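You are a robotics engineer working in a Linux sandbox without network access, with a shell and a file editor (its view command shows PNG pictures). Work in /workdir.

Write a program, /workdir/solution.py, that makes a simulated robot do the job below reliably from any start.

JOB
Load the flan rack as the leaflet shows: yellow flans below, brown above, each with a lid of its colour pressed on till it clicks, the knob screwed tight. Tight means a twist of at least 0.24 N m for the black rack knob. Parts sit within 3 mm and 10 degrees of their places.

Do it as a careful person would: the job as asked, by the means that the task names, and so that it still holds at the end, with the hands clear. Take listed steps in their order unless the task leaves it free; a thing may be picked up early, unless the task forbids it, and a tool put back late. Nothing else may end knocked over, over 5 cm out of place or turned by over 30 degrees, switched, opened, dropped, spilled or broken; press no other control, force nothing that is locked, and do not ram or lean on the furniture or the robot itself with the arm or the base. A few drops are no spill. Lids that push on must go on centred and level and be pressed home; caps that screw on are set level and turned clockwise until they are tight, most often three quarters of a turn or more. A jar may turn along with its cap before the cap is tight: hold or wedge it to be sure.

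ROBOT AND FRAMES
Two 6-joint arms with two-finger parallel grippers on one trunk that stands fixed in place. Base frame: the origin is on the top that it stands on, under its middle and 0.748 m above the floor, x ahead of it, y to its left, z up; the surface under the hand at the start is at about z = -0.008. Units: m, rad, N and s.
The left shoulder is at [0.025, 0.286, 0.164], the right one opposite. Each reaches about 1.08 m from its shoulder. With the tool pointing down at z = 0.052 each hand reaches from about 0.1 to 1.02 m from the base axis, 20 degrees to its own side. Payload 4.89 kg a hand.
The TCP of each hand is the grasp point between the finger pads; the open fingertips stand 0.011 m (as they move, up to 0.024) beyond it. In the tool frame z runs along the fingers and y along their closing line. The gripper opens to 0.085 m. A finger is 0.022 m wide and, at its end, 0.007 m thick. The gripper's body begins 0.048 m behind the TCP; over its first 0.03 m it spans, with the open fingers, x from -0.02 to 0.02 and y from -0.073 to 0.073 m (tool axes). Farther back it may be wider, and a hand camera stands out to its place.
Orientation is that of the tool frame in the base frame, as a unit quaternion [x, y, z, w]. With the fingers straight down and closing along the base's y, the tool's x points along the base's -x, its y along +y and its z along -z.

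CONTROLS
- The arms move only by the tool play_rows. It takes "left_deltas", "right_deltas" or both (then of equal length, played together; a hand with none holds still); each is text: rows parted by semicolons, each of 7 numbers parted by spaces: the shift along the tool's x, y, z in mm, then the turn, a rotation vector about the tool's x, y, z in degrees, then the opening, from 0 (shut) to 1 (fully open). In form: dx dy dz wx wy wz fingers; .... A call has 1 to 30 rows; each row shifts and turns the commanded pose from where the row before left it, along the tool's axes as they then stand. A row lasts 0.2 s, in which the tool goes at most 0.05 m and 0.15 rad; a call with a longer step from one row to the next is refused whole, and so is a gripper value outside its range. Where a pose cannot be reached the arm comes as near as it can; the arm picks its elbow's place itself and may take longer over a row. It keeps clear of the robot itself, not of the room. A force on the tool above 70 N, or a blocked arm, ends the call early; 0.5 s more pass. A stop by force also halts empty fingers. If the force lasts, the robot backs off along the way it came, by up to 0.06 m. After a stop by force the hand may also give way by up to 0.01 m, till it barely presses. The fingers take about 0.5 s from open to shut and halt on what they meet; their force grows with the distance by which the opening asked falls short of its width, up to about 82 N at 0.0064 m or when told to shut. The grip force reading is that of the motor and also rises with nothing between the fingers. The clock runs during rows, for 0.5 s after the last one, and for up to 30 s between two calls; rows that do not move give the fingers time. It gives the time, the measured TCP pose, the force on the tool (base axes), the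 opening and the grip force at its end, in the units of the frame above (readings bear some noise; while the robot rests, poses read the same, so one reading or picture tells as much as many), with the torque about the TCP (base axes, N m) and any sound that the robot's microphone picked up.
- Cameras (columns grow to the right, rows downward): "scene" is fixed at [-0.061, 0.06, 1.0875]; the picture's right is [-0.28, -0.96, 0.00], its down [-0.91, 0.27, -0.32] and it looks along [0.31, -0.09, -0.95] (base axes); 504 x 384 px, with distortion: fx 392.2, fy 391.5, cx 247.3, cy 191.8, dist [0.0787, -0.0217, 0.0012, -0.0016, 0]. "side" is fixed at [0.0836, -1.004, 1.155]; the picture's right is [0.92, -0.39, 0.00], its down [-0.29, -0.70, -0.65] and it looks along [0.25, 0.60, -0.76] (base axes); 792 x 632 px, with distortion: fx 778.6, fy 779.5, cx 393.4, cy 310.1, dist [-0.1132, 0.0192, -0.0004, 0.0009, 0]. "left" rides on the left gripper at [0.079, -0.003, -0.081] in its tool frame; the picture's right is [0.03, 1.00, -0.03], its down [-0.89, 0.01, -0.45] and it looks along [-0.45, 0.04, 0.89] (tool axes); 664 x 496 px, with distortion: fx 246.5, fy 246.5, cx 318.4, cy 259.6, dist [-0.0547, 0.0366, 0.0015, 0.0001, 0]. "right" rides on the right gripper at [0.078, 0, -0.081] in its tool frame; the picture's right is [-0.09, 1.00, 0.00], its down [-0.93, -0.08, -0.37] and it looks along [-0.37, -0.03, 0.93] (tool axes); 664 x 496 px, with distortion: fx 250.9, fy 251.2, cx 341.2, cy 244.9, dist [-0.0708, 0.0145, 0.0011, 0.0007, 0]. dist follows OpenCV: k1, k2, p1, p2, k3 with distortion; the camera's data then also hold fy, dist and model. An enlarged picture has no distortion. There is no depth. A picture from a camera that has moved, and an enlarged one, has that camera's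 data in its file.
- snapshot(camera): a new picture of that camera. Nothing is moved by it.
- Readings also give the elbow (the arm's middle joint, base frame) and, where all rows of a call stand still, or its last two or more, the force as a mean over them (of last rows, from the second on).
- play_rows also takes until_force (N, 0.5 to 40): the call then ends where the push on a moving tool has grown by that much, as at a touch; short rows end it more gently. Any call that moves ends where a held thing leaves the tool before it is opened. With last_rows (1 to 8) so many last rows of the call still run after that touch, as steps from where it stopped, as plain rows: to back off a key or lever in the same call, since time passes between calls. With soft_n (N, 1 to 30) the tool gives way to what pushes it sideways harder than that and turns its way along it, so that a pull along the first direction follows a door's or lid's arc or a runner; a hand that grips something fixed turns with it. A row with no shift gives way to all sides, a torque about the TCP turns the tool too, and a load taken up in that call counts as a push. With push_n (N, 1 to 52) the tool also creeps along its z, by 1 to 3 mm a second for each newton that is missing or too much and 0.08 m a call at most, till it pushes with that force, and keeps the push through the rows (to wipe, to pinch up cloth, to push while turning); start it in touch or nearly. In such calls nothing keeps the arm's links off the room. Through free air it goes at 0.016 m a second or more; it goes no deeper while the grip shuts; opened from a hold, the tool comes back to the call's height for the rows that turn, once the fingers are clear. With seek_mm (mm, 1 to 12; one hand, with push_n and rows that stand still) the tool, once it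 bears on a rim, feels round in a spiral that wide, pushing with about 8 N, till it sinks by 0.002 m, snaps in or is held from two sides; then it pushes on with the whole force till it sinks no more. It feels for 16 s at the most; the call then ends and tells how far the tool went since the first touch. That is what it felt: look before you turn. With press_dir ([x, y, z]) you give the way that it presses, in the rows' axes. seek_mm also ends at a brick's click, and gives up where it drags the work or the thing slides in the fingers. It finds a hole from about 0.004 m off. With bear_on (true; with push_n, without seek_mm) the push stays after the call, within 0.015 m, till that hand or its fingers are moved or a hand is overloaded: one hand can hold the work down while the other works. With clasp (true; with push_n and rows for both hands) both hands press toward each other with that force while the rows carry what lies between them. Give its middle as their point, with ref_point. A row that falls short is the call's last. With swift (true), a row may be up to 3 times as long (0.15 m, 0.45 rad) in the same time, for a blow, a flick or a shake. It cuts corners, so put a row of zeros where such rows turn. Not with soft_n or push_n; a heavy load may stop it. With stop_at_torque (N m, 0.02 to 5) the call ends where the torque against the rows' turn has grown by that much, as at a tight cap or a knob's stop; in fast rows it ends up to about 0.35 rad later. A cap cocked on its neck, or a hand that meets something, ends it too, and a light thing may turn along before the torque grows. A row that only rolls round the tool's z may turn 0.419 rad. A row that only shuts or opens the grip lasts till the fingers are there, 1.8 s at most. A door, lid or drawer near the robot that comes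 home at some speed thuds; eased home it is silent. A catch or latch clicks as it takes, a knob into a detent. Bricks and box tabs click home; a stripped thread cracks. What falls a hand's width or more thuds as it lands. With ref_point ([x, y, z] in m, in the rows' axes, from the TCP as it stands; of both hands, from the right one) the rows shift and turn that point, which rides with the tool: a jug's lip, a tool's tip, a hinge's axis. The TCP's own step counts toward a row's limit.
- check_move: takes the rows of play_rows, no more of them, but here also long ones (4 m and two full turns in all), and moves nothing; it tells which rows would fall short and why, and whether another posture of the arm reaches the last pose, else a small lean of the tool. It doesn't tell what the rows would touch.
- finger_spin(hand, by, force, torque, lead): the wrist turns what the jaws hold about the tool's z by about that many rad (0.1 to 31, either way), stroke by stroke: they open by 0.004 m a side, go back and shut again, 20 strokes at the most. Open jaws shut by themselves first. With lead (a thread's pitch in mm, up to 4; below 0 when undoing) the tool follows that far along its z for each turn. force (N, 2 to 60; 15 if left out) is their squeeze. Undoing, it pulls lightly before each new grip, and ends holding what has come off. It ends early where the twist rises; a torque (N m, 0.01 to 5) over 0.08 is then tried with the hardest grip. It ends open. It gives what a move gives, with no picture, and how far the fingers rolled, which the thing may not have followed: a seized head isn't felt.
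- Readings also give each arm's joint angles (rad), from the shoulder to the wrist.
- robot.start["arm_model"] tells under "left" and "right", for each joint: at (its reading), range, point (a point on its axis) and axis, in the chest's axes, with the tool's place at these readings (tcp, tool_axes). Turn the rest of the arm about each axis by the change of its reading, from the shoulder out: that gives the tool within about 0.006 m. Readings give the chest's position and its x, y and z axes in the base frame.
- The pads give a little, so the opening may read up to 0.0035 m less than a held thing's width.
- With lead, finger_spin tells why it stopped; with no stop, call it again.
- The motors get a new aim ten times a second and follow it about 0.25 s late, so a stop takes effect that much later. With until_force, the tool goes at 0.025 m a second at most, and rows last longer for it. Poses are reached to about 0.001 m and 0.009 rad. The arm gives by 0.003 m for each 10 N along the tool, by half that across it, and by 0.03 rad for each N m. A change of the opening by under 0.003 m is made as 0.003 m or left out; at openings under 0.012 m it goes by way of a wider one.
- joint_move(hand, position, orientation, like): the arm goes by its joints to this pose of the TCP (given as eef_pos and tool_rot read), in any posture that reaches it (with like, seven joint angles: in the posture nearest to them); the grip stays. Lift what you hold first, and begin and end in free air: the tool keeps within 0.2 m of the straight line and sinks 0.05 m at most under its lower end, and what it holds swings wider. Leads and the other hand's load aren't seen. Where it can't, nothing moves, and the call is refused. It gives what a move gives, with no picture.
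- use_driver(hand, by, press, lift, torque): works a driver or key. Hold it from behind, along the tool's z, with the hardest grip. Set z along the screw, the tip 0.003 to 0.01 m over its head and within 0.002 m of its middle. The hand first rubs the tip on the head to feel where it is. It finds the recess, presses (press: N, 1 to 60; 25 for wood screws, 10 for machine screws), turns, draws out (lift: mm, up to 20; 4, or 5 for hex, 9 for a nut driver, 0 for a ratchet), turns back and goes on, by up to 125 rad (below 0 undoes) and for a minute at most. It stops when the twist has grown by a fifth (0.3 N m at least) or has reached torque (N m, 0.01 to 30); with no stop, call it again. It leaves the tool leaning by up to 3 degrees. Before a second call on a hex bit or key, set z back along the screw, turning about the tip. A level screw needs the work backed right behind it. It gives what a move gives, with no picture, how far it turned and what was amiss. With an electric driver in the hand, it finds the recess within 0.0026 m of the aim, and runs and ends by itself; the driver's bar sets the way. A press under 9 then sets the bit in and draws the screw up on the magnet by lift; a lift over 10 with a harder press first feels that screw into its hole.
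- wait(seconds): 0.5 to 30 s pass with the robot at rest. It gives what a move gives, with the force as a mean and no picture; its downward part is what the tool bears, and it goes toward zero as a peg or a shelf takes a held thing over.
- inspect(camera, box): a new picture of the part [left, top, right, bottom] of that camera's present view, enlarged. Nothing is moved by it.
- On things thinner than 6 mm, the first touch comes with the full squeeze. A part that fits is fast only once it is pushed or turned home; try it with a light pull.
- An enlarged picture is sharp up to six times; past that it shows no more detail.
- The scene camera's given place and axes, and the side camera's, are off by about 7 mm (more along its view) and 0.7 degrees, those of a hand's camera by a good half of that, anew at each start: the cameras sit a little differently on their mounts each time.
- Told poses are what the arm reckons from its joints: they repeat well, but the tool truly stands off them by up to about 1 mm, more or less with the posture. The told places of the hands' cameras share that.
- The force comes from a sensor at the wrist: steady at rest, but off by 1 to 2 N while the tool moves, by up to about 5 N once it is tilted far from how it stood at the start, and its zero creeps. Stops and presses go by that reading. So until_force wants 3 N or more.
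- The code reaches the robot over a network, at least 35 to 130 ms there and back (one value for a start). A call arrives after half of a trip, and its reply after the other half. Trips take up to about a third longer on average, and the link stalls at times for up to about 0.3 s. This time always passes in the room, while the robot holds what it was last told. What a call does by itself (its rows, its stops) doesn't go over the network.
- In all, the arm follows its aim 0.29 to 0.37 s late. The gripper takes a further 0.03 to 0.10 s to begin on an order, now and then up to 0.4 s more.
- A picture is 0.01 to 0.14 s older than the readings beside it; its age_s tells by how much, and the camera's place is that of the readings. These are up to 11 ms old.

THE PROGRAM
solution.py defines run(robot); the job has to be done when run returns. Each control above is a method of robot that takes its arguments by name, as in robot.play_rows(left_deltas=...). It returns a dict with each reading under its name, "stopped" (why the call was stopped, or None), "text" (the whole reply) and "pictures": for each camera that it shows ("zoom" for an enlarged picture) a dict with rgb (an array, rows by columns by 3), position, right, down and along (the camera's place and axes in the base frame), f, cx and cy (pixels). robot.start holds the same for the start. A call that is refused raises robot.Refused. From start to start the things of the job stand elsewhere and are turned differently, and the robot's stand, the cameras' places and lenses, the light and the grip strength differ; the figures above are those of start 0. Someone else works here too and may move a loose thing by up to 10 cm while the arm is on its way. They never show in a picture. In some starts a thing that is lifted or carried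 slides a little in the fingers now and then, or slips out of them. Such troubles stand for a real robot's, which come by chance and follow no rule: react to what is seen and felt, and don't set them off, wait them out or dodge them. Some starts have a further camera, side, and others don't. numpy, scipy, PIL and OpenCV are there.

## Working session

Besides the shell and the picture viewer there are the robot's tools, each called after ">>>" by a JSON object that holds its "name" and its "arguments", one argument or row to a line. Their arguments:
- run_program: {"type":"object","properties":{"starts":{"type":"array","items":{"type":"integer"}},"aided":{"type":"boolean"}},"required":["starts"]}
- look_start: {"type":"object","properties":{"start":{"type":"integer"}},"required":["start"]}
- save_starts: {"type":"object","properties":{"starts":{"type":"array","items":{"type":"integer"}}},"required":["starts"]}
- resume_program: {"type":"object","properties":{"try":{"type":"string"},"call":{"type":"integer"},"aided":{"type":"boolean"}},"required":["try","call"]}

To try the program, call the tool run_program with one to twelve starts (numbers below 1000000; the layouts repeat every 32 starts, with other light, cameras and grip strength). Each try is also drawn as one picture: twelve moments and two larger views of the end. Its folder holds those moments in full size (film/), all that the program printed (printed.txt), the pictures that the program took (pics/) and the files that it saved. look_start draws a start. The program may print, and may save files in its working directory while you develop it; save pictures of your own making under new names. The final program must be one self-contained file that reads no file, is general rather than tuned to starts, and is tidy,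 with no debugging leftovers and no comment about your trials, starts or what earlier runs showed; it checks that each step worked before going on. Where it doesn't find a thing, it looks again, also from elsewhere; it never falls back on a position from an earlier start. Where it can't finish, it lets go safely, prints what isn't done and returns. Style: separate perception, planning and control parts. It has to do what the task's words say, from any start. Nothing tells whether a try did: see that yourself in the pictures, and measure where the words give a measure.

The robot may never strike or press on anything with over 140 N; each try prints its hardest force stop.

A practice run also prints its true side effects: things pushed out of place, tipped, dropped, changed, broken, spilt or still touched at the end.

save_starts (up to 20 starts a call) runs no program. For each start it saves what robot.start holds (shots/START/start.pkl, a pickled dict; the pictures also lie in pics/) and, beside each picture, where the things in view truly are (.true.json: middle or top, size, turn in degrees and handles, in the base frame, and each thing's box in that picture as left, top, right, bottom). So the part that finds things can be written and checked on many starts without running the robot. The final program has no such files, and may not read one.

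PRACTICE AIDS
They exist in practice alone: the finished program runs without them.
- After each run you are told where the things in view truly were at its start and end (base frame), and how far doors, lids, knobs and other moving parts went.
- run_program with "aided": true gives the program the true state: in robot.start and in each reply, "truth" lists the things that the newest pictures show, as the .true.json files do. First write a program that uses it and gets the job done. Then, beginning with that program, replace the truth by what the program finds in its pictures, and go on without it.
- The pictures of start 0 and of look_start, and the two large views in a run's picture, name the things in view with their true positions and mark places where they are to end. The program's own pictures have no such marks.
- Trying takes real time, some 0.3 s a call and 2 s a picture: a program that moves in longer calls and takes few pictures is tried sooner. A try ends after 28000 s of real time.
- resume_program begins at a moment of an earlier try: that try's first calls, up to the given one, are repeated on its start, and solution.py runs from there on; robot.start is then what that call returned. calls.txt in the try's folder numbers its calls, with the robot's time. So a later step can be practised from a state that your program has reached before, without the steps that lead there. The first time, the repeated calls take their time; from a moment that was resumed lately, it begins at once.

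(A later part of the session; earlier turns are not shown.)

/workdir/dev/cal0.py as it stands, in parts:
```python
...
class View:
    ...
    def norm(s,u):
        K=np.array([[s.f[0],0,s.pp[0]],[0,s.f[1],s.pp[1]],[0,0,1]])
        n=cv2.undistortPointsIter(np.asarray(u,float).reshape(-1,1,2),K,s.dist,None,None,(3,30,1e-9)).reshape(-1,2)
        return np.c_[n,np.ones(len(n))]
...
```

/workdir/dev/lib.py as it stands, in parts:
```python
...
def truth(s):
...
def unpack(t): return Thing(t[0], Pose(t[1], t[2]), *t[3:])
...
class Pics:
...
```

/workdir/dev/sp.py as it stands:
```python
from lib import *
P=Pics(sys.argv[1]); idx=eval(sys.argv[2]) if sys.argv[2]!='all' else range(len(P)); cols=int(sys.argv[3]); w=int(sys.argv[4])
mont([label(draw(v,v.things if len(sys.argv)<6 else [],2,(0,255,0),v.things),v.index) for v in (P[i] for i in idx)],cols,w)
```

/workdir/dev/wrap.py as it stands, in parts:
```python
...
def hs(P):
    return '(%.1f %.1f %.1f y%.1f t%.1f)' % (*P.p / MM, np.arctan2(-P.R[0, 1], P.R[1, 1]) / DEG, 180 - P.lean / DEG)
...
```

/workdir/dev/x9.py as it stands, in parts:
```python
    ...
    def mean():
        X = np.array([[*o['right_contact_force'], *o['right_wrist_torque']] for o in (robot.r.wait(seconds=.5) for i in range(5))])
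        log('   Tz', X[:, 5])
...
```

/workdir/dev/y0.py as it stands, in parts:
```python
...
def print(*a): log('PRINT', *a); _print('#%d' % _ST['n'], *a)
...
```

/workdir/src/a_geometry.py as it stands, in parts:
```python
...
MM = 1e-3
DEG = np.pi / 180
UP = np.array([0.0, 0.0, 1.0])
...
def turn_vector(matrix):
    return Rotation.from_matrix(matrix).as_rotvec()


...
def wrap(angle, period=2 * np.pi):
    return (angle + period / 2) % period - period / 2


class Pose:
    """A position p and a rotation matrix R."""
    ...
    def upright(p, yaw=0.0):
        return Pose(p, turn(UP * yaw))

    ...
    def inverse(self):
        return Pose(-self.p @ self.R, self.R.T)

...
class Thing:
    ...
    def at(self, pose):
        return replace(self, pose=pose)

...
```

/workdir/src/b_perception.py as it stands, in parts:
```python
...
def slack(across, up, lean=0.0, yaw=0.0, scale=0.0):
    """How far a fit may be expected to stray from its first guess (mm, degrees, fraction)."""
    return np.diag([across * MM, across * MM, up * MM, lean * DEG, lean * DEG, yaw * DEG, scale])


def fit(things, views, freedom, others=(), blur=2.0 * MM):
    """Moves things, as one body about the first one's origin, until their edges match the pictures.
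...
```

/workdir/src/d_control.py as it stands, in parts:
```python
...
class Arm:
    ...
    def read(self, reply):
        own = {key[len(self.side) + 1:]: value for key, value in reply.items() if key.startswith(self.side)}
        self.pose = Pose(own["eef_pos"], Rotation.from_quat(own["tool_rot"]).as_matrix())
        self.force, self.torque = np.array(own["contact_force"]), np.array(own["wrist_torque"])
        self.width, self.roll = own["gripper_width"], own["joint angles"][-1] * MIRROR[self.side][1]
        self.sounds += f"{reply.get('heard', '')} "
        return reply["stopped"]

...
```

```bash
cd /workdir; cat > dev/ctx.sh <<'E'
#!/bin/bash
# ctx.sh RUN_startS pattern nth before [after]
f=/workdir/runs/$1/dev.txt; n=$(grep -n "$2" $f | sed -n "${3}p" | cut -d: -f1); echo "--- $1"; sed -n "$((n>$4?n-$4:1)),$((n+${5:-0}))p" $f | sed -E 's/ T \[[^]]*\]//; s/ +/ /g; s/until_force/uf/; s/\((left|right) hand\)//' | cut -c1-${W:-170}
E
chmod +x dev/ctx.sh; for s in 3 4 7; do dev/ctx.sh 021_start$s PRINT 1 12; grep "POST\|STOCK" runs/021_start$s/dev.txt | head -2; done; dev/ctx.sh 021_start13 "PRINT.*sit" 1 12
```

```text
--- 021_start3
#235 t467 left=17 (331.5 -52.9 198.6 y0.2 t0.6) F [-1.6 -0.3 0.6] w49.3 g19 
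#236 pic 59 left f420
 locate brown flan (331.2 -53.2 147.6 y0.0 l0.0) moved [ 0.18 0.13 -0.14] dyaw 0.0 score 0.79
 rack (286.6 -61.1 -0.4 y11.2 l0.0) 0.62
 place (329.6 -52.6 120.9 y0.2 t0.6) op 63 cl 20.0 seat (329.3 -52.9 70.0 y0.0 l0.0) held [-0.19 -0.19 50.97]
#237 t470 left=4 (329.6 -52.8 133.6 y0.2 t0.6) F [-2.1 -0.7 -0.1] w49.3 g19 
#238 t472 left=10 uf=4 soft_n=1 (329.6 -52.8 118.1 y0.2 t0.6) F [-1.2 -0.3 1.1] w49.3 g19 STOP<row 10 : touch ~> 
 lowered to -2.8
#239 t474 left=1 (329.6 -52.7 118.1 y0.2 t0.6) F [-1.6 0. 0.7] w63.3 g0 
#240 t475 left=3 (329.7 -52.7 168.3 y0.2 t0.6) F [-1.6 -0.5 0. ] w63.3 g0 
#241 pic 60 left f1049
 locate brown flan (330.7 -53.0 65.3 y0.0 l0.7) moved [ 1.39 0.11 -1.85] dyaw 0.0 score 0.86
PRINT Setback: the brown flan does not sit in its seat
  STOCK table -0.6 scale 0.982 trays 2 wall (691.6 -93.1 -0.6 y-1.4 l0.0)
  POST (285.0 -63.4 -0.1 y12.0 l0.0) 0.986 0.63
--- 021_start4
#83 t175 left=16 (342.6 67.2 145.1 y10.1 t0.1) F [-0.2 -0.3 -1. ] w49.9 g16 
#84 pic 23 left f379
 locate yellow flan (342.9 67.3 94.6 y9.9 l0.0) moved [ 0.34 -0.07 -0.04] dyaw 0.0 score 0.80
 rack (299.2 75.8 0.1 y-12.3 l0.0) 0.58
 place (342.2 66.1 67.5 y10.2 t0.1) op 64 cl 7.6 seat (342.5 66.2 17.0 y10.0 l0.0) held [-0.22 0.1 50.48]
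#85 t177 left=4 (342.1 66.2 80.2 y10.0 t0.1) F [ 0. 0.1 -0.9] w49.9 g16 
#86 t180 left=10 uf=4 soft_n=1 (342.6 66.1 63.6 y10.1 t0.1) F [ 0.7 -0.8 0.4] w49.9 g16 STOP<row 10 : touch ~> 
 lowered to -3.9
#87 t181 left=1 (342.6 66.1 63.6 y10.1 t0.1) F [ 0. -0.4 0.1] w64.0 g0 
#88 t182 left=3 (342.7 66.3 113.7 y10.1 t0.1) F [ 0.6 -0.6 -1. ] w64.0 g0 
#89 pic 24 left f963
 locate yellow flan (342.7 66.6 13.0 y9.9 l0.0) moved [-0.23 0.31 -0.11] dyaw 0.0 score 0.78
PRINT Setback: the yellow flan does not sit in its seat
  STOCK table -1.6 scale 1.005 trays 2 wall (683.2 -11.7 -1.5 y-11.4 l0.0)
  POST (299.5 75.6 0.2 y-12.4 l0.0) 1.004 0.60
--- 021_start7
#226 t430 left=15 (349.1 -3.6 190.3 y0.2 t0.9) F [-1. 0.2 -0.1] w50.4 g13 
#227 pic 60 left f372
 locate brown flan (348.8 -3.3 141.4 y0.0 l0.0) moved [-0.4 0.26 -0.22] dyaw 0.0 score 0.78
 rack (305.6 -18.6 -8.1 y19.5 l0.0) 0.62
 place (348.7 -3.6 113.1 y0.2 t0.9) op 65 cl 20.0 seat (348.3 -3.3 64.2 y0.0 l0.0) held [ 0.25 1.05 48.92]
#228 t432 left=4 (348.4 -3.3 125.9 y0.2 t0.9) F [-0.4 -1. 0.5] w50.4 g12 
#229 t434 left=10 uf=4 soft_n=1 (348.7 -3.8 111.5 y0.2 t1.1) F [ 0.2 -0.2 1.8] w50.4 g12 STOP<row 10 : touch ~> 
 lowered to -1.6
#230 t435 left=1 (348.6 -3.8 111.4 y0.2 t1.1) F [0.2 0.2 1.3] w65.5 g0 
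#231 t437 left=3 (348.5 -3.8 161.8 y0.2 t1.1) F [-0.3 0.1 0.5] w65.5 g0 
#232 pic 61 left f965
 locate brown flan (350.2 -3.6 60.0 y0.0 l1.2) moved [ 1.98 0.01 -2.56] dyaw 0.0 score 0.85
PRINT Setback: the brown flan does not sit in its seat
  STOCK table -6.9 scale 1.011 trays 2 wall (701.0 52.1 -6.8 y10.6 l0.0)
  POST (304.7 -21.1 -7.9 y21.9 l0.0) 1.020 0.47
--- 021_start13
#721 t1457 left=21 (333.7 45.1 195.4 y0.2 t14.9) F [ 0.5 1.4 -2. ] w50.0 g19 
#722 pic 232 left f412
 locate brown flan (331.1 44.8 143.2 y0.0 l0.0) moved [-0.25 -0.22 -0.04] dyaw 0.0 score 0.78
 rack (271.9 45.7 -3.0 y119.2 l0.0) 0.69
 place (319.0 45.6 120.3 y0.2 t14.9) op 65 cl 20.0 seat (316.4 45.4 68.1 y0.0 l0.0) held [-10.88 -0.27 51.09]
#723 t1458 left=4 (318.2 45.7 133.5 y0.2 t14.9) F [ 1.2 0.8 -1.8] w50.0 g19 
#724 t1461 left=11 uf=4 soft_n=1 (318.8 45.5 117.0 y0.3 t14.4) F [0.9 0.1 2. ] w50.0 g19 
 lowered to -3.3
#725 t1462 left=1 (318.6 45.5 115.7 y0.3 t14.4) F [ 0.5 0.7 -0.8] w65.5 g0 
#726 t1464 left=3 (318.6 45.4 165.6 y0.3 t14.4) F [ 0.3 1.6 -1.1] w65.5 g0 
#727 pic 233 left f1001
 locate brown flan (317.5 44.1 63.0 y0.0 l1.3) moved [ 0.87 -0.9 -1.86] dyaw 0.0 score 0.83
PRINT Setback: the brown flan does not sit in its seat
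```

```bash
cd /workdir; ls runs/021_start1; dev/ctx.sh 021_start5 PRINT 1 14;  dev/ctx.sh 021_start8 PRINT 1 17; dev/ctx.sh 021_start10 PRINT 1 14; dev/ctx.sh 021_start11 PRINT 1 14; dev/ctx.sh 021_start9 PRINT 1 7; dev/ctx.sh 021_start13 PRINT 1 20
```

```text
calls.txt
dev.txt
film
film.png
pics
pics.pkl
printed.txt
solution.py
--- 021_start5
 locate brown lid (269.8 8.6 179.9 y0.0 l0.0) moved [-0.11 -0.77 0.03] dyaw 0.0 score 0.71
 rack (234.2 -17.6 -0.4 y37.3 l0.0) 0.60
 locate brown flan (270.7 9.2 65.4 y59.9 l0.6) moved [-0.01 0.24 -1.83] dyaw 0.0 score 0.88
 place (271.6 9.9 123.1 y30.3 t0.2) op 67 cl 6.9 seat (271.1 9.5 100.5 y0.0 l0.0) held [ 0.62 -0.15 22.6 ]
#301 t565 right=4 (271.6 9.6 135.7 y30.3 t0.2) F [ 0. 0.5 -0.2] w54.5 g22 
#302 t567 right=10 uf=4 soft_n=1 (271.8 9.9 130.5 y30.3 t0.2) F [0.1 0.2 0.1] w54.5 g23 STOP<row 5 : touch ~> 
 lowered to 7.4
#303 t569 right=5 push_n=8 seek_mm=4 (270.8 10.2 124.5 y30.6 t0.3) F [-0.5 -0.1 2.4] w54.5 g23 STOP<row 5 : it sank and bears again, or is held from two sides; the comman
#304 t570 right=5 uf=4 soft_n=1 (270.6 10.4 124.4 y30.6 t0.3) F [-0.1 0.4 2.4] w54.5 g24 STOP<row 4 : touch ~> 
 lowered to 1.3
#305 t572 right=1 (270.6 10.3 124.4 y30.6 t0.3) F [-0.6 -0.4 -0.2] w68.0 g0 
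#306 t573 right=3 (270.6 10.3 174.3 y30.6 t0.3) F [-0.4 0.1 -0.5] w68.0 g0 
#307 pic 81 right f970
 locate brown lid (267.4 8.6 104.0 y0.3 l0.2) moved [-2.79 -1.51 2.18] dyaw 0.0 score 0.83
PRINT Setback: the brown lid does not sit in its seat
--- 021_start8
#198 t401 right=6 uf=4 soft_n=1 (262.5 -93.7 71.2 y-100.0 t1.2) F [-0.4 0.3 0.5] w53.2 g20 STOP<row 3 : touch ~> 
 lowered to 4.6
#199 t402 right=3 soft_n=2 (261.8 -94.1 79.6 y-100.0 t1.1) F [ 0.2 0.2 -0.9] w53.2 g21 
#201 t405 right=10 (264.8 -97.6 144.6 y-100.0 t0.3) F [-0.5 0.3 -0.2] w53.2 g21 
#202 pic 51 right f372
 locate yellow lid (264.8 -97.3 121.8 y-129.9 l1.9) moved [ 0.11 -0.12 0.23] dyaw -0.0 score 0.68
 rack (289.7 -60.9 0.8 y114.0 l0.0) 0.52
 locate yellow flan (262.1 -95.4 9.6 y-115.1 l0.0) moved [-0.02 0.8 0.02] dyaw 0.0 score 0.80
 place (262.7 -95.5 66.5 y-110.1 t1.6) op 66 cl 6.7 seat (262.1 -95.4 43.7 y-140.0 l0.0) held [ 0.21 -0.13 22.77]
#203 t407 right=4 (262.0 -95.9 79.7 y-110.4 t1.5) F [ 0.4 0.6 -0.8] w53.2 g21 
#204 t409 right=11 uf=4 soft_n=1 (262.5 -95.6 76.6 y-110.4 t1.3) F [ 0. 0.1 -0.9] w53.2 g21 STOP<row 4 : touch ~> 
 lowered to 10.1
#205 t426 right=5 push_n=8 seek_mm=4 (261.8 -92.4 70.1 y-111.2 t1.8) F [-6.9 -6.3 10. ] w53.2 g22 the right tool went since the first touch: [-0.0014, 0.0022, -0.0041]
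#206 t428 right=9 uf=4 soft_n=1 (261.7 -92.3 70.1 y-111.2 t1.8) F [-1.9 -1.3 1.2] w53.2 g21 STOP<row 3 : touch ~> 
 lowered to 3.6
#207 t429 right=3 soft_n=2 (261.7 -92.4 79.0 y-111.2 t1.7) F [ 0. 0.2 -0.8] w53.2 g20 
#208 t430 right=2 (263.0 -95.5 78.7 y-110.2 t1.6) F [-0.4 0.7 -0.8] w53.2 g21 
PRINT Setback: the yellow lid does not go into its seat
--- 021_start10
 locate yellow lid (361.1 43.9 112.3 y0.0 l2.8) moved [0.53 0.1 1.94] dyaw -0.0 score 0.93
 rack (285.0 33.2 -1.1 y111.3 l0.0) 0.61
 locate yellow flan (329.3 27.4 9.8 y74.6 l1.5) moved [-0.23 0.02 -0.15] dyaw 0.0 score 0.84
 place (333.5 29.3 66.5 y29.8 t36.4) op 66 cl 6.3 seat (328.5 26.6 43.9 y0.0 l0.0) held [-8.85 -0.55 21.55]
#151 t310 right=4 (333.0 28.8 79.8 y29.8 t36.7) F [-0.8 1.1 -0.7] w53.7 g22 
#152 t312 right=11 uf=4 soft_n=1 (333.1 28.9 70.9 y29.8 t36.6) F [-0.7 0.7 0.3] w53.7 g23 STOP<row 8 : touch ~> 
 lowered to 4.4
#153 t329 right=5 push_n=8 seek_mm=4 (332.8 27.7 69.1 y32.5 t36.9) F [-1.4 1.3 10.7] w53.7 g22 the right tool went since the first touch: [0.0002, -0.0007, -0.0016]
#154 t330 right=6 uf=4 soft_n=1 (333.0 27.7 67.9 y32.7 t36.9) F [-0.8 -0.1 -0.6] w53.7 g22 STOP<row 3 : touch ~> 
 lowered to 1.4
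#155 t332 right=1 (332.6 27.9 68.5 y32.5 t36.9) F [-1.1 0.3 0. ] w65.6 g0 
#156 t333 right=3 (332.6 27.7 118.7 y32.5 t36.9) F [-0.8 0.1 -0.6] w65.6 g0 
#157 pic 41 right f905
 locate yellow lid (328.0 25.7 48.2 y2.9 l1.4) moved [0.38 0.27 2.85] dyaw 0.0 score 0.95
PRINT Setback: the yellow lid does not sit in its seat
--- 021_start11
 locate brown lid (344.2 54.0 163.3 y0.3 l0.1) moved [-0.09 0.43 0.1 ] dyaw -0.0 score 0.88
 rack (279.8 33.3 -8.2 y2.4 l0.0) 0.51
 locate brown flan (323.4 34.6 58.0 y70.5 l0.1) moved [ 0.29 -0.24 -0.13] dyaw 0.0 score 0.80
 place (326.4 37.4 118.9 y39.9 t28.1) op 66 cl 7.1 seat (323.3 34.6 92.4 y0.0 l0.0) held [-8.86 -0.13 25.35]
#284 t528 right=4 (326.0 37.7 131.6 y40.1 t28.2) F [ 0.9 0.7 -1.2] w53.5 g20 
#285 t530 right=10 uf=4 soft_n=1 (326.4 37.2 123.7 y40.1 t28.2) F [ 0.7 0.8 -1.8] w53.5 g20 STOP<row 6 : touch ~> 
 lowered to 4.8
#286 t547 right=5 push_n=8 seek_mm=4 (327.5 33.9 117.9 y42.3 t27.9) F [1.9 1.7 6.4] w53.5 g20 the right tool went since the first touch: [0.0021, -0.0018, -0.0023]
#287 t548 right=6 uf=4 soft_n=1 (327.5 34.3 118.0 y42.3 t27.9) F [1.4 1.1 0.7] w53.5 g20 STOP<row 3 : touch ~> 
 lowered to -0.9
#288 t549 right=1 (327.4 34.1 117.8 y42.3 t27.9) F [ 1. 0.9 -1.6] w66.0 g0 
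#289 t551 right=3 (327.6 34.2 167.8 y42.3 t27.9) F [ 0.9 0. -1.6] w66.0 g0 
#290 pic 76 right f954
 locate brown lid (322.8 31.4 95.2 y2.4 l0.5) moved [-1.42 -0.53 3.72] dyaw -0.0 score 0.90
PRINT Setback: the brown lid does not sit in its seat
--- 021_start9
== PICK yellow flan left (400.0 217.5 4.3 y0.0 l0.0) cpu 54
 grasp yellow flan left (400.0 217.5 54.3 y-80.0 t0.0) op 65 cl -4.3 cost 30.8
#89 t194 left=19 (400.1 217.5 119.3 y-79.9 t0.0) F [ 0.2 -0.1 0.2] w64.8 g0 
#90 pic 25 left f213
#91 pic 26 left f976
 locate yellow flan (399.4 217.7 4.4 y0.0 l0.0) moved [-0.65 0.25 0.11] dyaw 0.0 score 0.70
 grasp yellow flan left (399.4 217.7 54.4 y-80.0 t0.0) op 65 cl -4.2 cost 29.6
PRINT Setback: the fingers have no room round the yellow flan
--- 021_start13
 grasp yellow lid right (319.5 -204.9 24.8 y-0.0 t44.1) op 68 cl -10.4 cost 40.9
#124 t233 right=11 (364.6 -205.1 71.3 y0.1 t44.0) F [ 2.1 -0.6 1.5] w68.0 g0 
#125 pic 35 right f216
#126 pic 36 right f993
 locate yellow lid (312.4 -204.4 3.5 y-0.0 l0.1) moved [0.29 0.49 3.14] dyaw 0.0 score 0.95
 grasp yellow lid right (314.3 -204.4 28.1 y-0.0 t15.1) op 68 cl -11.8 cost 39.4
#128 t238 right=10 (331.7 -204.4 90.8 y-0.1 t15.2) F [ 0.7 -0.2 0.5] w68.0 g0 
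#129 pic 37 right f216
#130 pic 38 right f988
 locate yellow lid (311.5 -204.2 3.1 y-0.0 l0.0) moved [-0.83 0.21 -0.39] dyaw 0.0 score 0.86
 grasp yellow lid right (311.5 -204.2 25.6 y70.0 t0.0) op 62 cl -19.4 cost 47.7
#132 t245 right=16 (312.0 -203.9 90.3 y70.0 t0.0) F [0. 0.5 0.3] w62.0 g0 
#133 pic 39 right f216
#134 pic 40 right f1003
 locate yellow lid (311.6 -204.7 3.1 y-0.0 l0.0) moved [ 0.07 -0.52 -0.06] dyaw 0.0 score 0.87
 grasp yellow lid right (313.5 -204.7 27.7 y-0.0 t15.0) op 68 cl -12.6 cost 40.3
#136 t251 right=16 (329.9 -204.2 90.8 y-0.2 t15.1) F [0.8 0. 0.2] w68.0 g0 
#137 pic 41 right f216
#138 pic 42 right f989
 locate yellow lid (311.7 -204.2 3.0 y-0.0 l0.0) moved [ 0.07 0.53 -0.02] dyaw 0.0 score 0.83
PRINT Setback: the fingers have no room round the yellow lid
```

```bash
cd /workdir; for s in 8 9 13; do grep -A19 STOCK runs/021_start$s/dev.txt | head -20 | tr -s ' ' | tr '\n' ';'; echo; grep POST runs/021_start$s/dev.txt; done; cd dev; python sp.py 021_start8 '[49,50,51]' 3 640; cp m.png m0.png;  python sp.py 021_start9 '[5,25,26]' 3 640; cp m.png m1.png; python sp.py 021_start13 '[0,1,35]' 3 640; python -c "
import cv2,numpy as np
cv2.imwrite('m.png',np.vstack([cv2.imread(f) for f in ('m0.png','m1.png','m.png')]))"
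```

```text
 STOCK table -0.0 scale 0.970 trays 2 wall (674.6 51.5 0.1 y13.7 l0.0); R foot (289.2 -58.4 1.0 y0.0 l0.0) 0.69; R post (289.2 -58.4 1.0 y0.0 l0.0) 0.69; guard (431.5 53.6 -0.1 y33.1 l0.0) 0.66; tier (474.4 353.3 -0.1 y43.7 l0.0) 0.74; tier (587.4 -313.4 -0.0 y110.3 l0.0) 0.67; brown flan (211.3 107.0 5.7 y0.0 l0.0) 0.82; brown flan (308.0 227.6 4.9 y-0.0 l0.0) 0.83; yellow flan (202.6 195.7 5.2 y-0.0 l0.0) 0.84; yellow flan (322.5 118.8 5.4 y0.0 l0.0) 0.82; brown flan (272.3 311.0 5.2 y-0.0 l0.0) 0.86; yellow flan (196.9 276.6 4.4 y0.0 l0.0) 0.86; yellow lid (406.8 -270.7 6.0 y-0.0 l0.0) 0.53; yellow lid (329.1 -281.5 5.9 y-0.0 l0.0) 0.59; brown lid (444.6 -350.2 6.0 y0.0 l0.0) 0.62; brown lid (369.4 -192.3 5.9 y0.0 l0.0) 0.61; brown lid (269.9 -249.1 5.9 y0.0 l0.0) 0.69; yellow lid (268.0 -405.5 -0.0 y0.0 l0.0) 0.59; knob (434.1 -74.1 -0.1 y0.0 l0.0) 0.81;#38 t87 left=13 (280.2 -102.5 250.6 y60.3 t19.8) F [0.2 0.5 1.4] T [-0.11 0.05 -0.01] w85.3 g0 ;
  POST (288.9 -58.1 0.8 y117.6 l0.0) 0.974 0.63
 STOCK table -1.9 scale 1.012 trays 2 wall (718.3 -9.4 -1.9 y-8.3 l0.0); R foot (303.8 48.8 -0.1 y0.0 l0.0) 0.68; R post (303.8 48.8 -0.1 y0.0 l0.0) 0.68; guard (485.9 98.4 -1.9 y33.4 l0.0) 0.69; tier (541.7 -339.7 -1.9 y11.0 l0.0) 0.70; tier (629.9 317.5 -1.9 y10.6 l0.0) 0.72; brown flan (322.9 248.1 3.4 y-0.0 l0.0) 0.80; brown flan (422.7 299.2 3.9 y-0.0 l0.0) 0.87; brown flan (323.4 323.7 3.2 y-0.0 l0.0) 0.85; yellow flan (450.3 369.4 3.6 y0.0 l0.0) 0.83; yellow flan (400.0 217.5 4.3 y0.0 l0.0) 0.81; yellow flan (345.0 439.7 2.6 y0.0 l0.0) 0.81; yellow lid (339.3 -160.6 4.1 y-0.0 l0.0) 0.59; yellow lid (366.3 -254.4 4.0 y0.0 l0.0) 0.51; brown lid (224.5 -126.9 4.1 y-0.0 l0.0) 0.67; brown lid (242.6 -212.7 4.1 y0.0 l0.0) 0.67; yellow lid (167.6 -290.0 -1.9 y-0.0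 l0.0) 0.68; brown lid (302.2 -90.8 4.1 y-0.0 l0.0) 0.65; knob (458.6 -3.3 -1.9 y0.0 l0.0) 0.78;#36 t83 left=13 (288.2 3.5 253.7 y60.2 t20.0) F [ 0.5 0.7 -0.6] T [-0.06 0.07 0. ] w85.3 g0 ;
  POST (303.4 48.6 -0.6 y3.0 l0.0) 1.019 0.59
 STOCK table -4.6 scale 1.007 trays 2 wall (684.8 -5.9 -4.5 y-8.9 l0.0); R foot (271.4 45.4 -3.0 y0.0 l0.0) 0.71; R post (271.4 45.4 -3.0 y0.0 l0.0) 0.71; guard (456.3 97.8 -4.7 y15.5 l0.0) 0.69; tier (470.0 -306.6 -4.6 y91.3 l0.0) 0.72; tier (570.1 332.9 -4.6 y113.2 l0.0) 0.71; yellow flan (270.3 231.1 1.8 y0.0 l0.0) 0.80; yellow flan (350.8 302.1 0.8 y0.0 l0.0) 0.83; yellow flan (279.6 293.7 0.9 y0.0 l0.0) 0.82; brown flan (339.3 228.6 1.5 y0.0 l0.0) 0.80; brown flan (400.0 394.9 0.5 y0.0 l0.0) 0.83; brown flan (276.4 398.6 0.5 y0.0 l0.0) 0.87; yellow lid (299.6 -277.2 0.6 y-0.0 l4.9) 0.65; yellow lid (312.1 -204.9 0.4 y-0.0 l4.1) 0.64; yellow lid (223.9 -261.7 0.4 y0.0 l3.8) 0.71; brown lid (242.6 -131.2 1.1 y0.0 l4.3) 0.70; brown lid (322.4 -102.9 1.1 y0.0 l0.8) 0.69; brown lid (121.3 -235.9 -4.6 y-0.0 l0.0) 0.72; knob (388.8 -9.4 -4.6 y-0.0 l0.0) 0.85;#38 t83 left=13 (261.8 17.0 258.3 y59.7 t19.8) F [0.4 0.6 0.2] T [-0.07 0.07 0.04] w85.3 g0 ;
  POST (271.6 45.4 -3.3 y119.3 l0.0) 1.014 0.62
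```

View /workdir/dev/m.png

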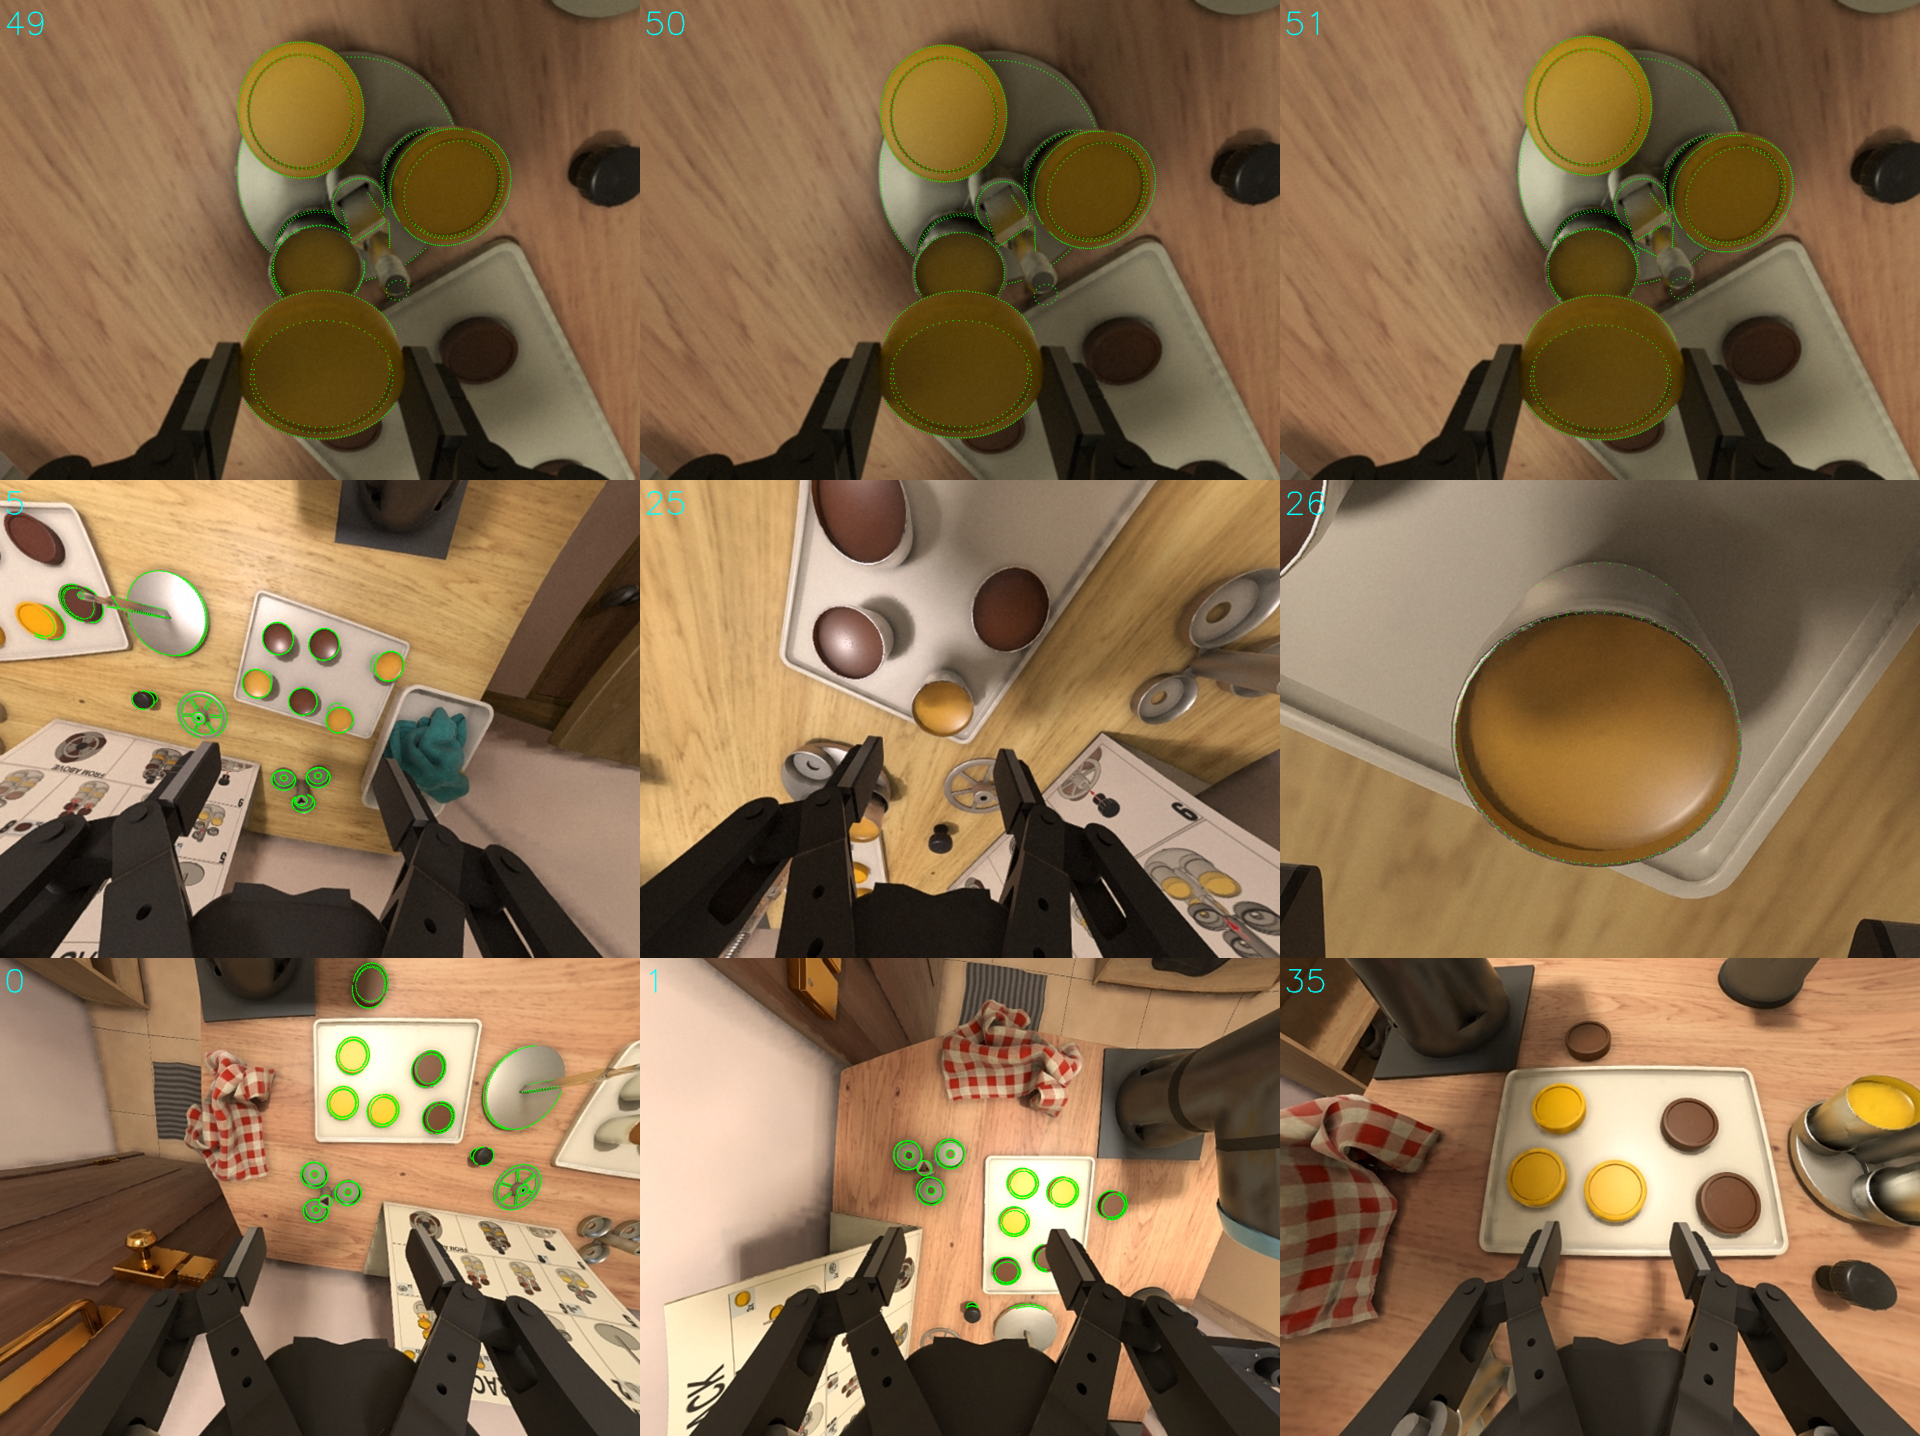

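```bash
cd /workdir/dev; cat > t20.py <<'E'
from lib import *
E={1:(12,66,16,70,50,104,121),2:(12,67,16,72,50.3,106,123),12:(11,64,16,68,48,101,116),0:(11,67,16,71,50,105,122),6:(12,66,15.7,70,49.7,104,121),5:(11,65,16,70,50,104,np.nan),11:(12,65,15,68,49,102.3,np.nan),13:(12,67,15,70,50,np.nan,np.nan),3:(11,65,16,68,49,np.nan,np.nan),7:(12,67,16,69,50,np.nan,np.nan)}
print(np.nanmean([np.array(v)/truth(s)[0].scale for s,v in E.items()],0),np.nanstd([np.array(v)/truth(s)[0].scale for s,v in E.items()],0))
NOM={'tier':(11.6,65.8),'flan':(15.8,69.6),'lid':(49.6,103.8),'guard':(120,),'knob':(146,)}
for f in sorted(glob.glob('../runs/02[01]_*/dev.txt')):
    s=int(re.search(r'start(\d+)',f)[1]); T=truth(s); sc=T[0].scale; L=open(f).read()
    zs=[t.pose.p[2]-(6*MM if t.kind=='flan' else 0) for t in T if t.kind!='lid' and t.score<1]; z=np.mean(zs)/MM
    st=re.search(r'STOCK table (\S+) scale (\S+)',L); po=re.search(r'POST \((\S+) (\S+) (\S+) y(\S+) \S+ (\S+)',L); ft=[t for t in T if t.kind=='foot'][0]
    o=[]; cnt={}
    for blk in L.split('== PICK ')[1:]:
        h=re.match(r'(\w+ )?(\w+) (left|right) \((\S+) (\S+)',blk); k=h[2]; p=np.array([float(h[4]),float(h[5])])*MM
        tr=min([t for t in T if t.kind==k] or [ft],key=lambda t:np.linalg.norm(t.pose.p[:2]-p))
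        if k!='knob' and (np.linalg.norm(tr.pose.p[:2]-p)>.015 or tr.score>1): continue
        g=re.search(r't=1 \(\S+ \S+ (\S+)',blk); lo=re.findall(r'soft_n=\S+ \(\S+ \S+ (\S+).*\n +lowered',blk)
        if not(g and lo): continue
        gz=z+6*(tr.pose.p[2]/MM-z>3); hs=[float(x)-float(g[1])+gz-z for x in lo[:2]]; n=min(NOM[k],key=lambda n:abs(n*sc-hs[0]))
        o.append(k[0]+h[3][0]+'/'.join('%.1f'%(x-n*sc) for x in hs))
    print('%2d sc %.3f stock %+.3f post %+.3f table %+.1f footz %+.1f xy %+.1f %+.1f yaw %+.1f'%(s,sc,float(st[2])-sc,float(po[5])-sc,float(st[1])-z,float(po[3])-z,float(po[1])-ft.pose.p[0]/MM,float(po[2])-ft.pose.p[1]/MM,wrap(float(po[4])*DEG-ft.pose.yaw+30*DEG,120*DEG)/DEG),*o)
E
python t20.py
```

```text
[ 11.54  65.55  15.69  69.23  49.34 103.23 119.38] [0.45 0.38 0.45 0.53 0.4  0.5  0.56]
 0 sc 1.024 stock -0.010 post -0.008 table -0.4 footz +1.7 xy +0.2 -0.4 yaw +1.1 tl0.3 fl-0.2 fr-0.6 fl-0.3 lr0.4 lr0.3 lr0.2 tr-0.7 fl-0.7 fl-0.9 fl-0.8 lr-0.4 lr-0.3 lr-0.6 gr-0.9 kr-0.3
 6 sc 1.010 stock -0.009 post +0.002 table -0.2 footz +0.5 xy +0.2 -0.4 yaw -1.0 tr0.5 fl-0.6 fl-0.2 fl-0.5 lr0.8 lr0.9 lr1.0 fl-0.0 fl-0.4 lr0.1 lr0.4 ll0.8 gr-0.5 kl-2.0
 1 sc 1.007 stock -0.006 post +0.002 table -0.3 footz +0.6 xy +0.8 +0.3 yaw -0.3 tl1.7 fl-0.1 fl-0.4 fl-0.3 lr0.6 lr1.1 lr3.8 tr-0.0 fl-0.1 fl0.0 fl-0.3 lr0.5 lr0.3 lr3.9/-3.2 gl-0.4 kr-0.9
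10 sc 0.978 stock -0.009 post -0.002 table +0.1 footz +0.6 xy +0.1 +0.2 yaw +0.7 tl0.0 fl-0.4 fl-0.5 fl-0.5 lr0.6/2.3 lr11.7/11.5 lr0.6
11 sc 0.986 stock -0.009 post -0.004 table -0.4 footz +1.1 xy +0.0 +0.7 yaw +0.1 tr-0.4 fl-0.1 fl-2.8 fl-0.2 lr0.9 lr0.8 ll0.6 tl-0.3 fl-0.8 fl-3.4 fl-0.6 lr3.0/-2.7 lr-0.2/-1.0 lr9.5/9.1
12 sc 0.978 stock +0.019 post +0.004 table +0.3 footz +0.8 xy +0.0 -1.0 yaw +2.1 tl-0.6 fl-0.9 fl-0.7 fl-0.6 lr0.5 lr0.9 tr-0.2 fl-1.1 fl-0.6 fl-0.3 lr-0.3 lr0.0 lr0.2 gr-0.5 kl-3.1
13 sc 1.017 stock -0.010 post -0.003 table -0.6 footz +0.7 xy -0.4 -0.6 yaw +1.3 tl2.3 fl-0.4 fl-0.5 fl-0.3 lr0.8 lr0.8 lr0.5 tr-0.4 fl-0.4 fl-0.6 fl13.4/12.3
 2 sc 1.031 stock -0.005 post +0.001 table +0.8 footz +1.0 xy -0.1 +0.2 yaw -2.2 tr-0.1 fl-0.4 fr-0.3 fl-0.1 lr0.8 lr0.4 lr0.5 tl0.8 fl0.4 fl0.0 fl-0.1 lr0.5 lr0.3 lr0.2/-0.8 gl-0.7 kr-2.2
 3 sc 0.986 stock -0.004 post +0.000 table +0.4 footz +0.9 xy +0.0 -0.4 yaw +0.0 tl-0.0 fr0.3 fl-0.1 fl-0.2 lr1.3 lr1.2 lr1.3 tr-0.1 fl0.0 fr11.1/10.9
 4 sc 1.007 stock -0.002 post -0.003 table -0.6 footz +1.2 xy -0.5 +0.6 yaw -1.4 tr-0.3 fl-0.6 fl-0.1 fl19.1/18.8
 5 sc 1.000 stock -0.009 post +0.003 table +0.2 footz +0.5 xy +0.1 -1.3 yaw -0.7 tl0.0 fr-0.3 fl0.2 fl0.1 lr0.8 lr1.1/-1.3 lr1.0 tr-0.2 fl-0.5 fl0.3 fl0.1 lr1.2 lr4.9/-1.2 lr0.6
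 7 sc 1.014 stock -0.003 post +0.006 table +0.1 footz -0.9 xy +1.7 +0.9 yaw +2.9 tl0.0 fl0.6 fr-0.0 fl1.3 lr6.9/-0.3 lr0.5 lr0.8 tr-0.0 fl0.2
 8 sc 0.978 stock -0.008 post -0.004 table +1.0 footz +1.8 xy -0.1 -0.1 yaw -0.4 tr0.1 fl-0.1 fr-0.3 fl0.1 lr0.6 lr0.6/0.4 lr6.8/0.5
 9 sc 1.017 stock -0.005 post +0.002 table -1.3 footz +0.0 xy +0.4 -1.4 yaw +1.0 tr-0.5 fl0.2
```

```bash
cd /workdir/dev; cat > ds.py <<'E'
# data set of close-ups with true heights: (start, kind, thing at true z, lookout view, grasp view, line-up view)
from lib import *
def dataset(pat='../runs/02[01]_*'):
    D=[]
    for f in sorted(glob.glob(pat)):
        s=int(re.search(r'start(\d+)',f)[1]); T=truth(s); sc=T[0].scale; P=Pics(f.split('/')[-1]); L=open(f+'/dev.txt').read()
        z=float(re.search(r'STOCK table (\S+)',L)[1])*MM; zt=np.mean([t.pose.p[2]-(6*MM if t.kind=='flan' else 0) for t in T if t.kind!='lid' and t.score<1]); seen=set()
        for blk in L.split('== PICK ')[1:]:
            blk=blk.split('PRINT')[0]; a=re.split(r't=1 \(',blk)
            if len(a)<2: continue
            i=[int(x) for x in re.findall(r' pic (\d+)',a[0])]; j=[int(x) for x in re.findall(r' pic (\d+)',a[1])]
            if len(i)<3 or not j: continue
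            t=unpack(P.L[i[-1]]['things'][-1]); tr=min([u for u in T if u.kind==t.kind] or [t],key=lambda u:np.linalg.norm(u.pose.p-t.pose.p))
            if np.linalg.norm(tr.pose.p-t.pose.p)>.016 or id(tr) in seen: continue
            seen.add(id(tr))
            t.scale=sc; t.old=t.pose; t.tilt=tr.score if tr is not t else 0; t.true=tr.pose.p
            t.pose=Pose.upright([*t.pose.p[:2],z+6*MM*(tr.pose.p[2]-zt>3*MM and t.kind!='knob')],t.pose.yaw)
            D.append((s,t,P[i[-2]],P[i[-1]],P[j[0]]))
    return D
E
cat > t21.py <<'E'
from ds import *
import collections
R=collections.defaultdict(list)
for s,t,a,b,c in dataset():
    if t.tilt>1: continue
    fa,=fit([t],[a],slack(2,.01,0,3,.02),blur=1.5*MM); fb,=fit([t],[b],slack(2,.01,0,3,.02),blur=1.5*MM)
    h=fb.at(c.hand@b.hand.inverse()@fb.pose); g,=fit([h],[c],slack(4,4,8,3),blur=3*MM)
    d=(g.top-h.top)/MM; Y=c.hand.R[:,1]; X=np.cross(UP,Y); Yb=b.hand.R[:,1]; e=(fb.pose.p-fa.pose.p)/MM
    r=[100*(fa.scale/t.scale-1),100*(fb.scale/t.scale-1),e@np.cross(UP,Yb),e@Yb,d@X,d@Y,d[2],*(np.array([X,Y])@turn_vector(g.pose.R@h.pose.R.T)/DEG),g.score]; R[t.kind].append(r)
    if abs(d[2])>1.3 or np.hypot(*r[7:9])>2.5 or np.hypot(*d[:2])>1.5: print(s,c.index,t,np.array(r),'tilt %.0f'%(180-c.hand.lean/DEG))
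print('sc_a sc_b ex ey | dx dy dz rx ry score')
for k in R: print(k,len(R[k]),np.median(R[k],0),'\n     ',1.48*np.median(np.abs(R[k]-np.median(R[k],0)),0))
E
python t21.py
```

```text
6 28 yellow flan [-0.15  0.16 -0.2  -0.15 -0.54  1.   -2.98 -4.68  2.31  0.5 ] tilt 0
1 18 tier [ 1.13  1.3  -0.05  0.03 -1.23  1.22 -1.77  0.23  0.81  0.62] tilt 40
1 48 yellow lid [ 0.46  0.38 -0.14 -0.31  0.07  0.78 -3.18 -0.04 -1.04  0.73] tilt 0
10 33 yellow flan [-0.47 -0.09  0.25  0.06 -1.23 -0.01 -1.33  0.07  0.61  0.79] tilt 0
11 28 yellow flan [-0.7  -0.42  0.16 -0.04 -3.5   0.89 -2.98  0.24  3.07  0.72] tilt 0
11 65 brown flan [-0.91 -0.74 -0.   -0.07 -0.58 -0.2   3.31  0.18  0.65  0.8 ] tilt 0
11 105 brown lid [ 0.49  0.41 -0.03 -0.64  0.12  0.38  0.54 -2.93 -0.9   0.72] tilt 15
12 65 brown flan [-0.29  0.16 -0.24  0.03 -0.84 -0.33 -2.14 -0.02  0.36  0.83] tilt 0
13 18 tier [ 0.74  0.8   0.35  0.07 -2.09 -1.09 -2.58  0.18  1.3   0.68] tilt 40
2 64 brown flan [-0.79 -0.23  0.28 -0.12  0.03 -0.77 -2.01  0.14 -0.14  0.84] tilt 0
5 28 yellow flan [-0.31  0.05 -0.25  0.09 -0.    0.11 -1.77 -0.44  0.65  0.79] tilt 0
7 35 yellow flan [-0.   -0.02  0.07 -0.83  1.23  1.08 -2.65 -0.29  0.24  0.82] tilt 0
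8 33 yellow flan [-1.03 -0.84 -0.15 -0.12 -1.35 -1.06 -1.65 -0.09 -0.    0.78] tilt 0
sc_a sc_b ex ey | dx dy dz rx ry score
tier 23 [ 0.89  1.05 -0.05  0.03 -0.01 -0.06 -0.18  0.05  0.11  0.68] 
      [0.33 0.44 0.22 0.1  0.32 0.75 0.19 0.14 0.2  0.06]
flan 65 [-0.51 -0.12  0.11  0.03 -0.12 -0.07 -0.47  0.07  0.36  0.8 ] 
      [0.29 0.31 0.2  0.21 0.33 0.51 0.55 0.26 0.24 0.02]
lid 56 [ 0.19  0.11  0.02 -0.02  0.11 -0.03 -0.26  0.   -0.45  0.8 ] 
      [0.4  0.48 0.22 0.2  0.23 0.55 0.32 0.15 0.37 0.05]
guard 5 [ 0.32  0.29 -0.01  0.06  0.    0.08 -0.13  0.02  0.17  0.73] 
      [0.09 0.26 0.38 0.14 0.28 0.92 0.26 0.19 0.08 0.02]
knob 5 [ 0.4   0.56 -0.29  0.02  0.17 -0.35 -0.18  0.28 -0.03  0.86] 
      [0.3  0.46 0.38 0.14 0.29 0.05 0.13 0.13 0.15 0.02]
```

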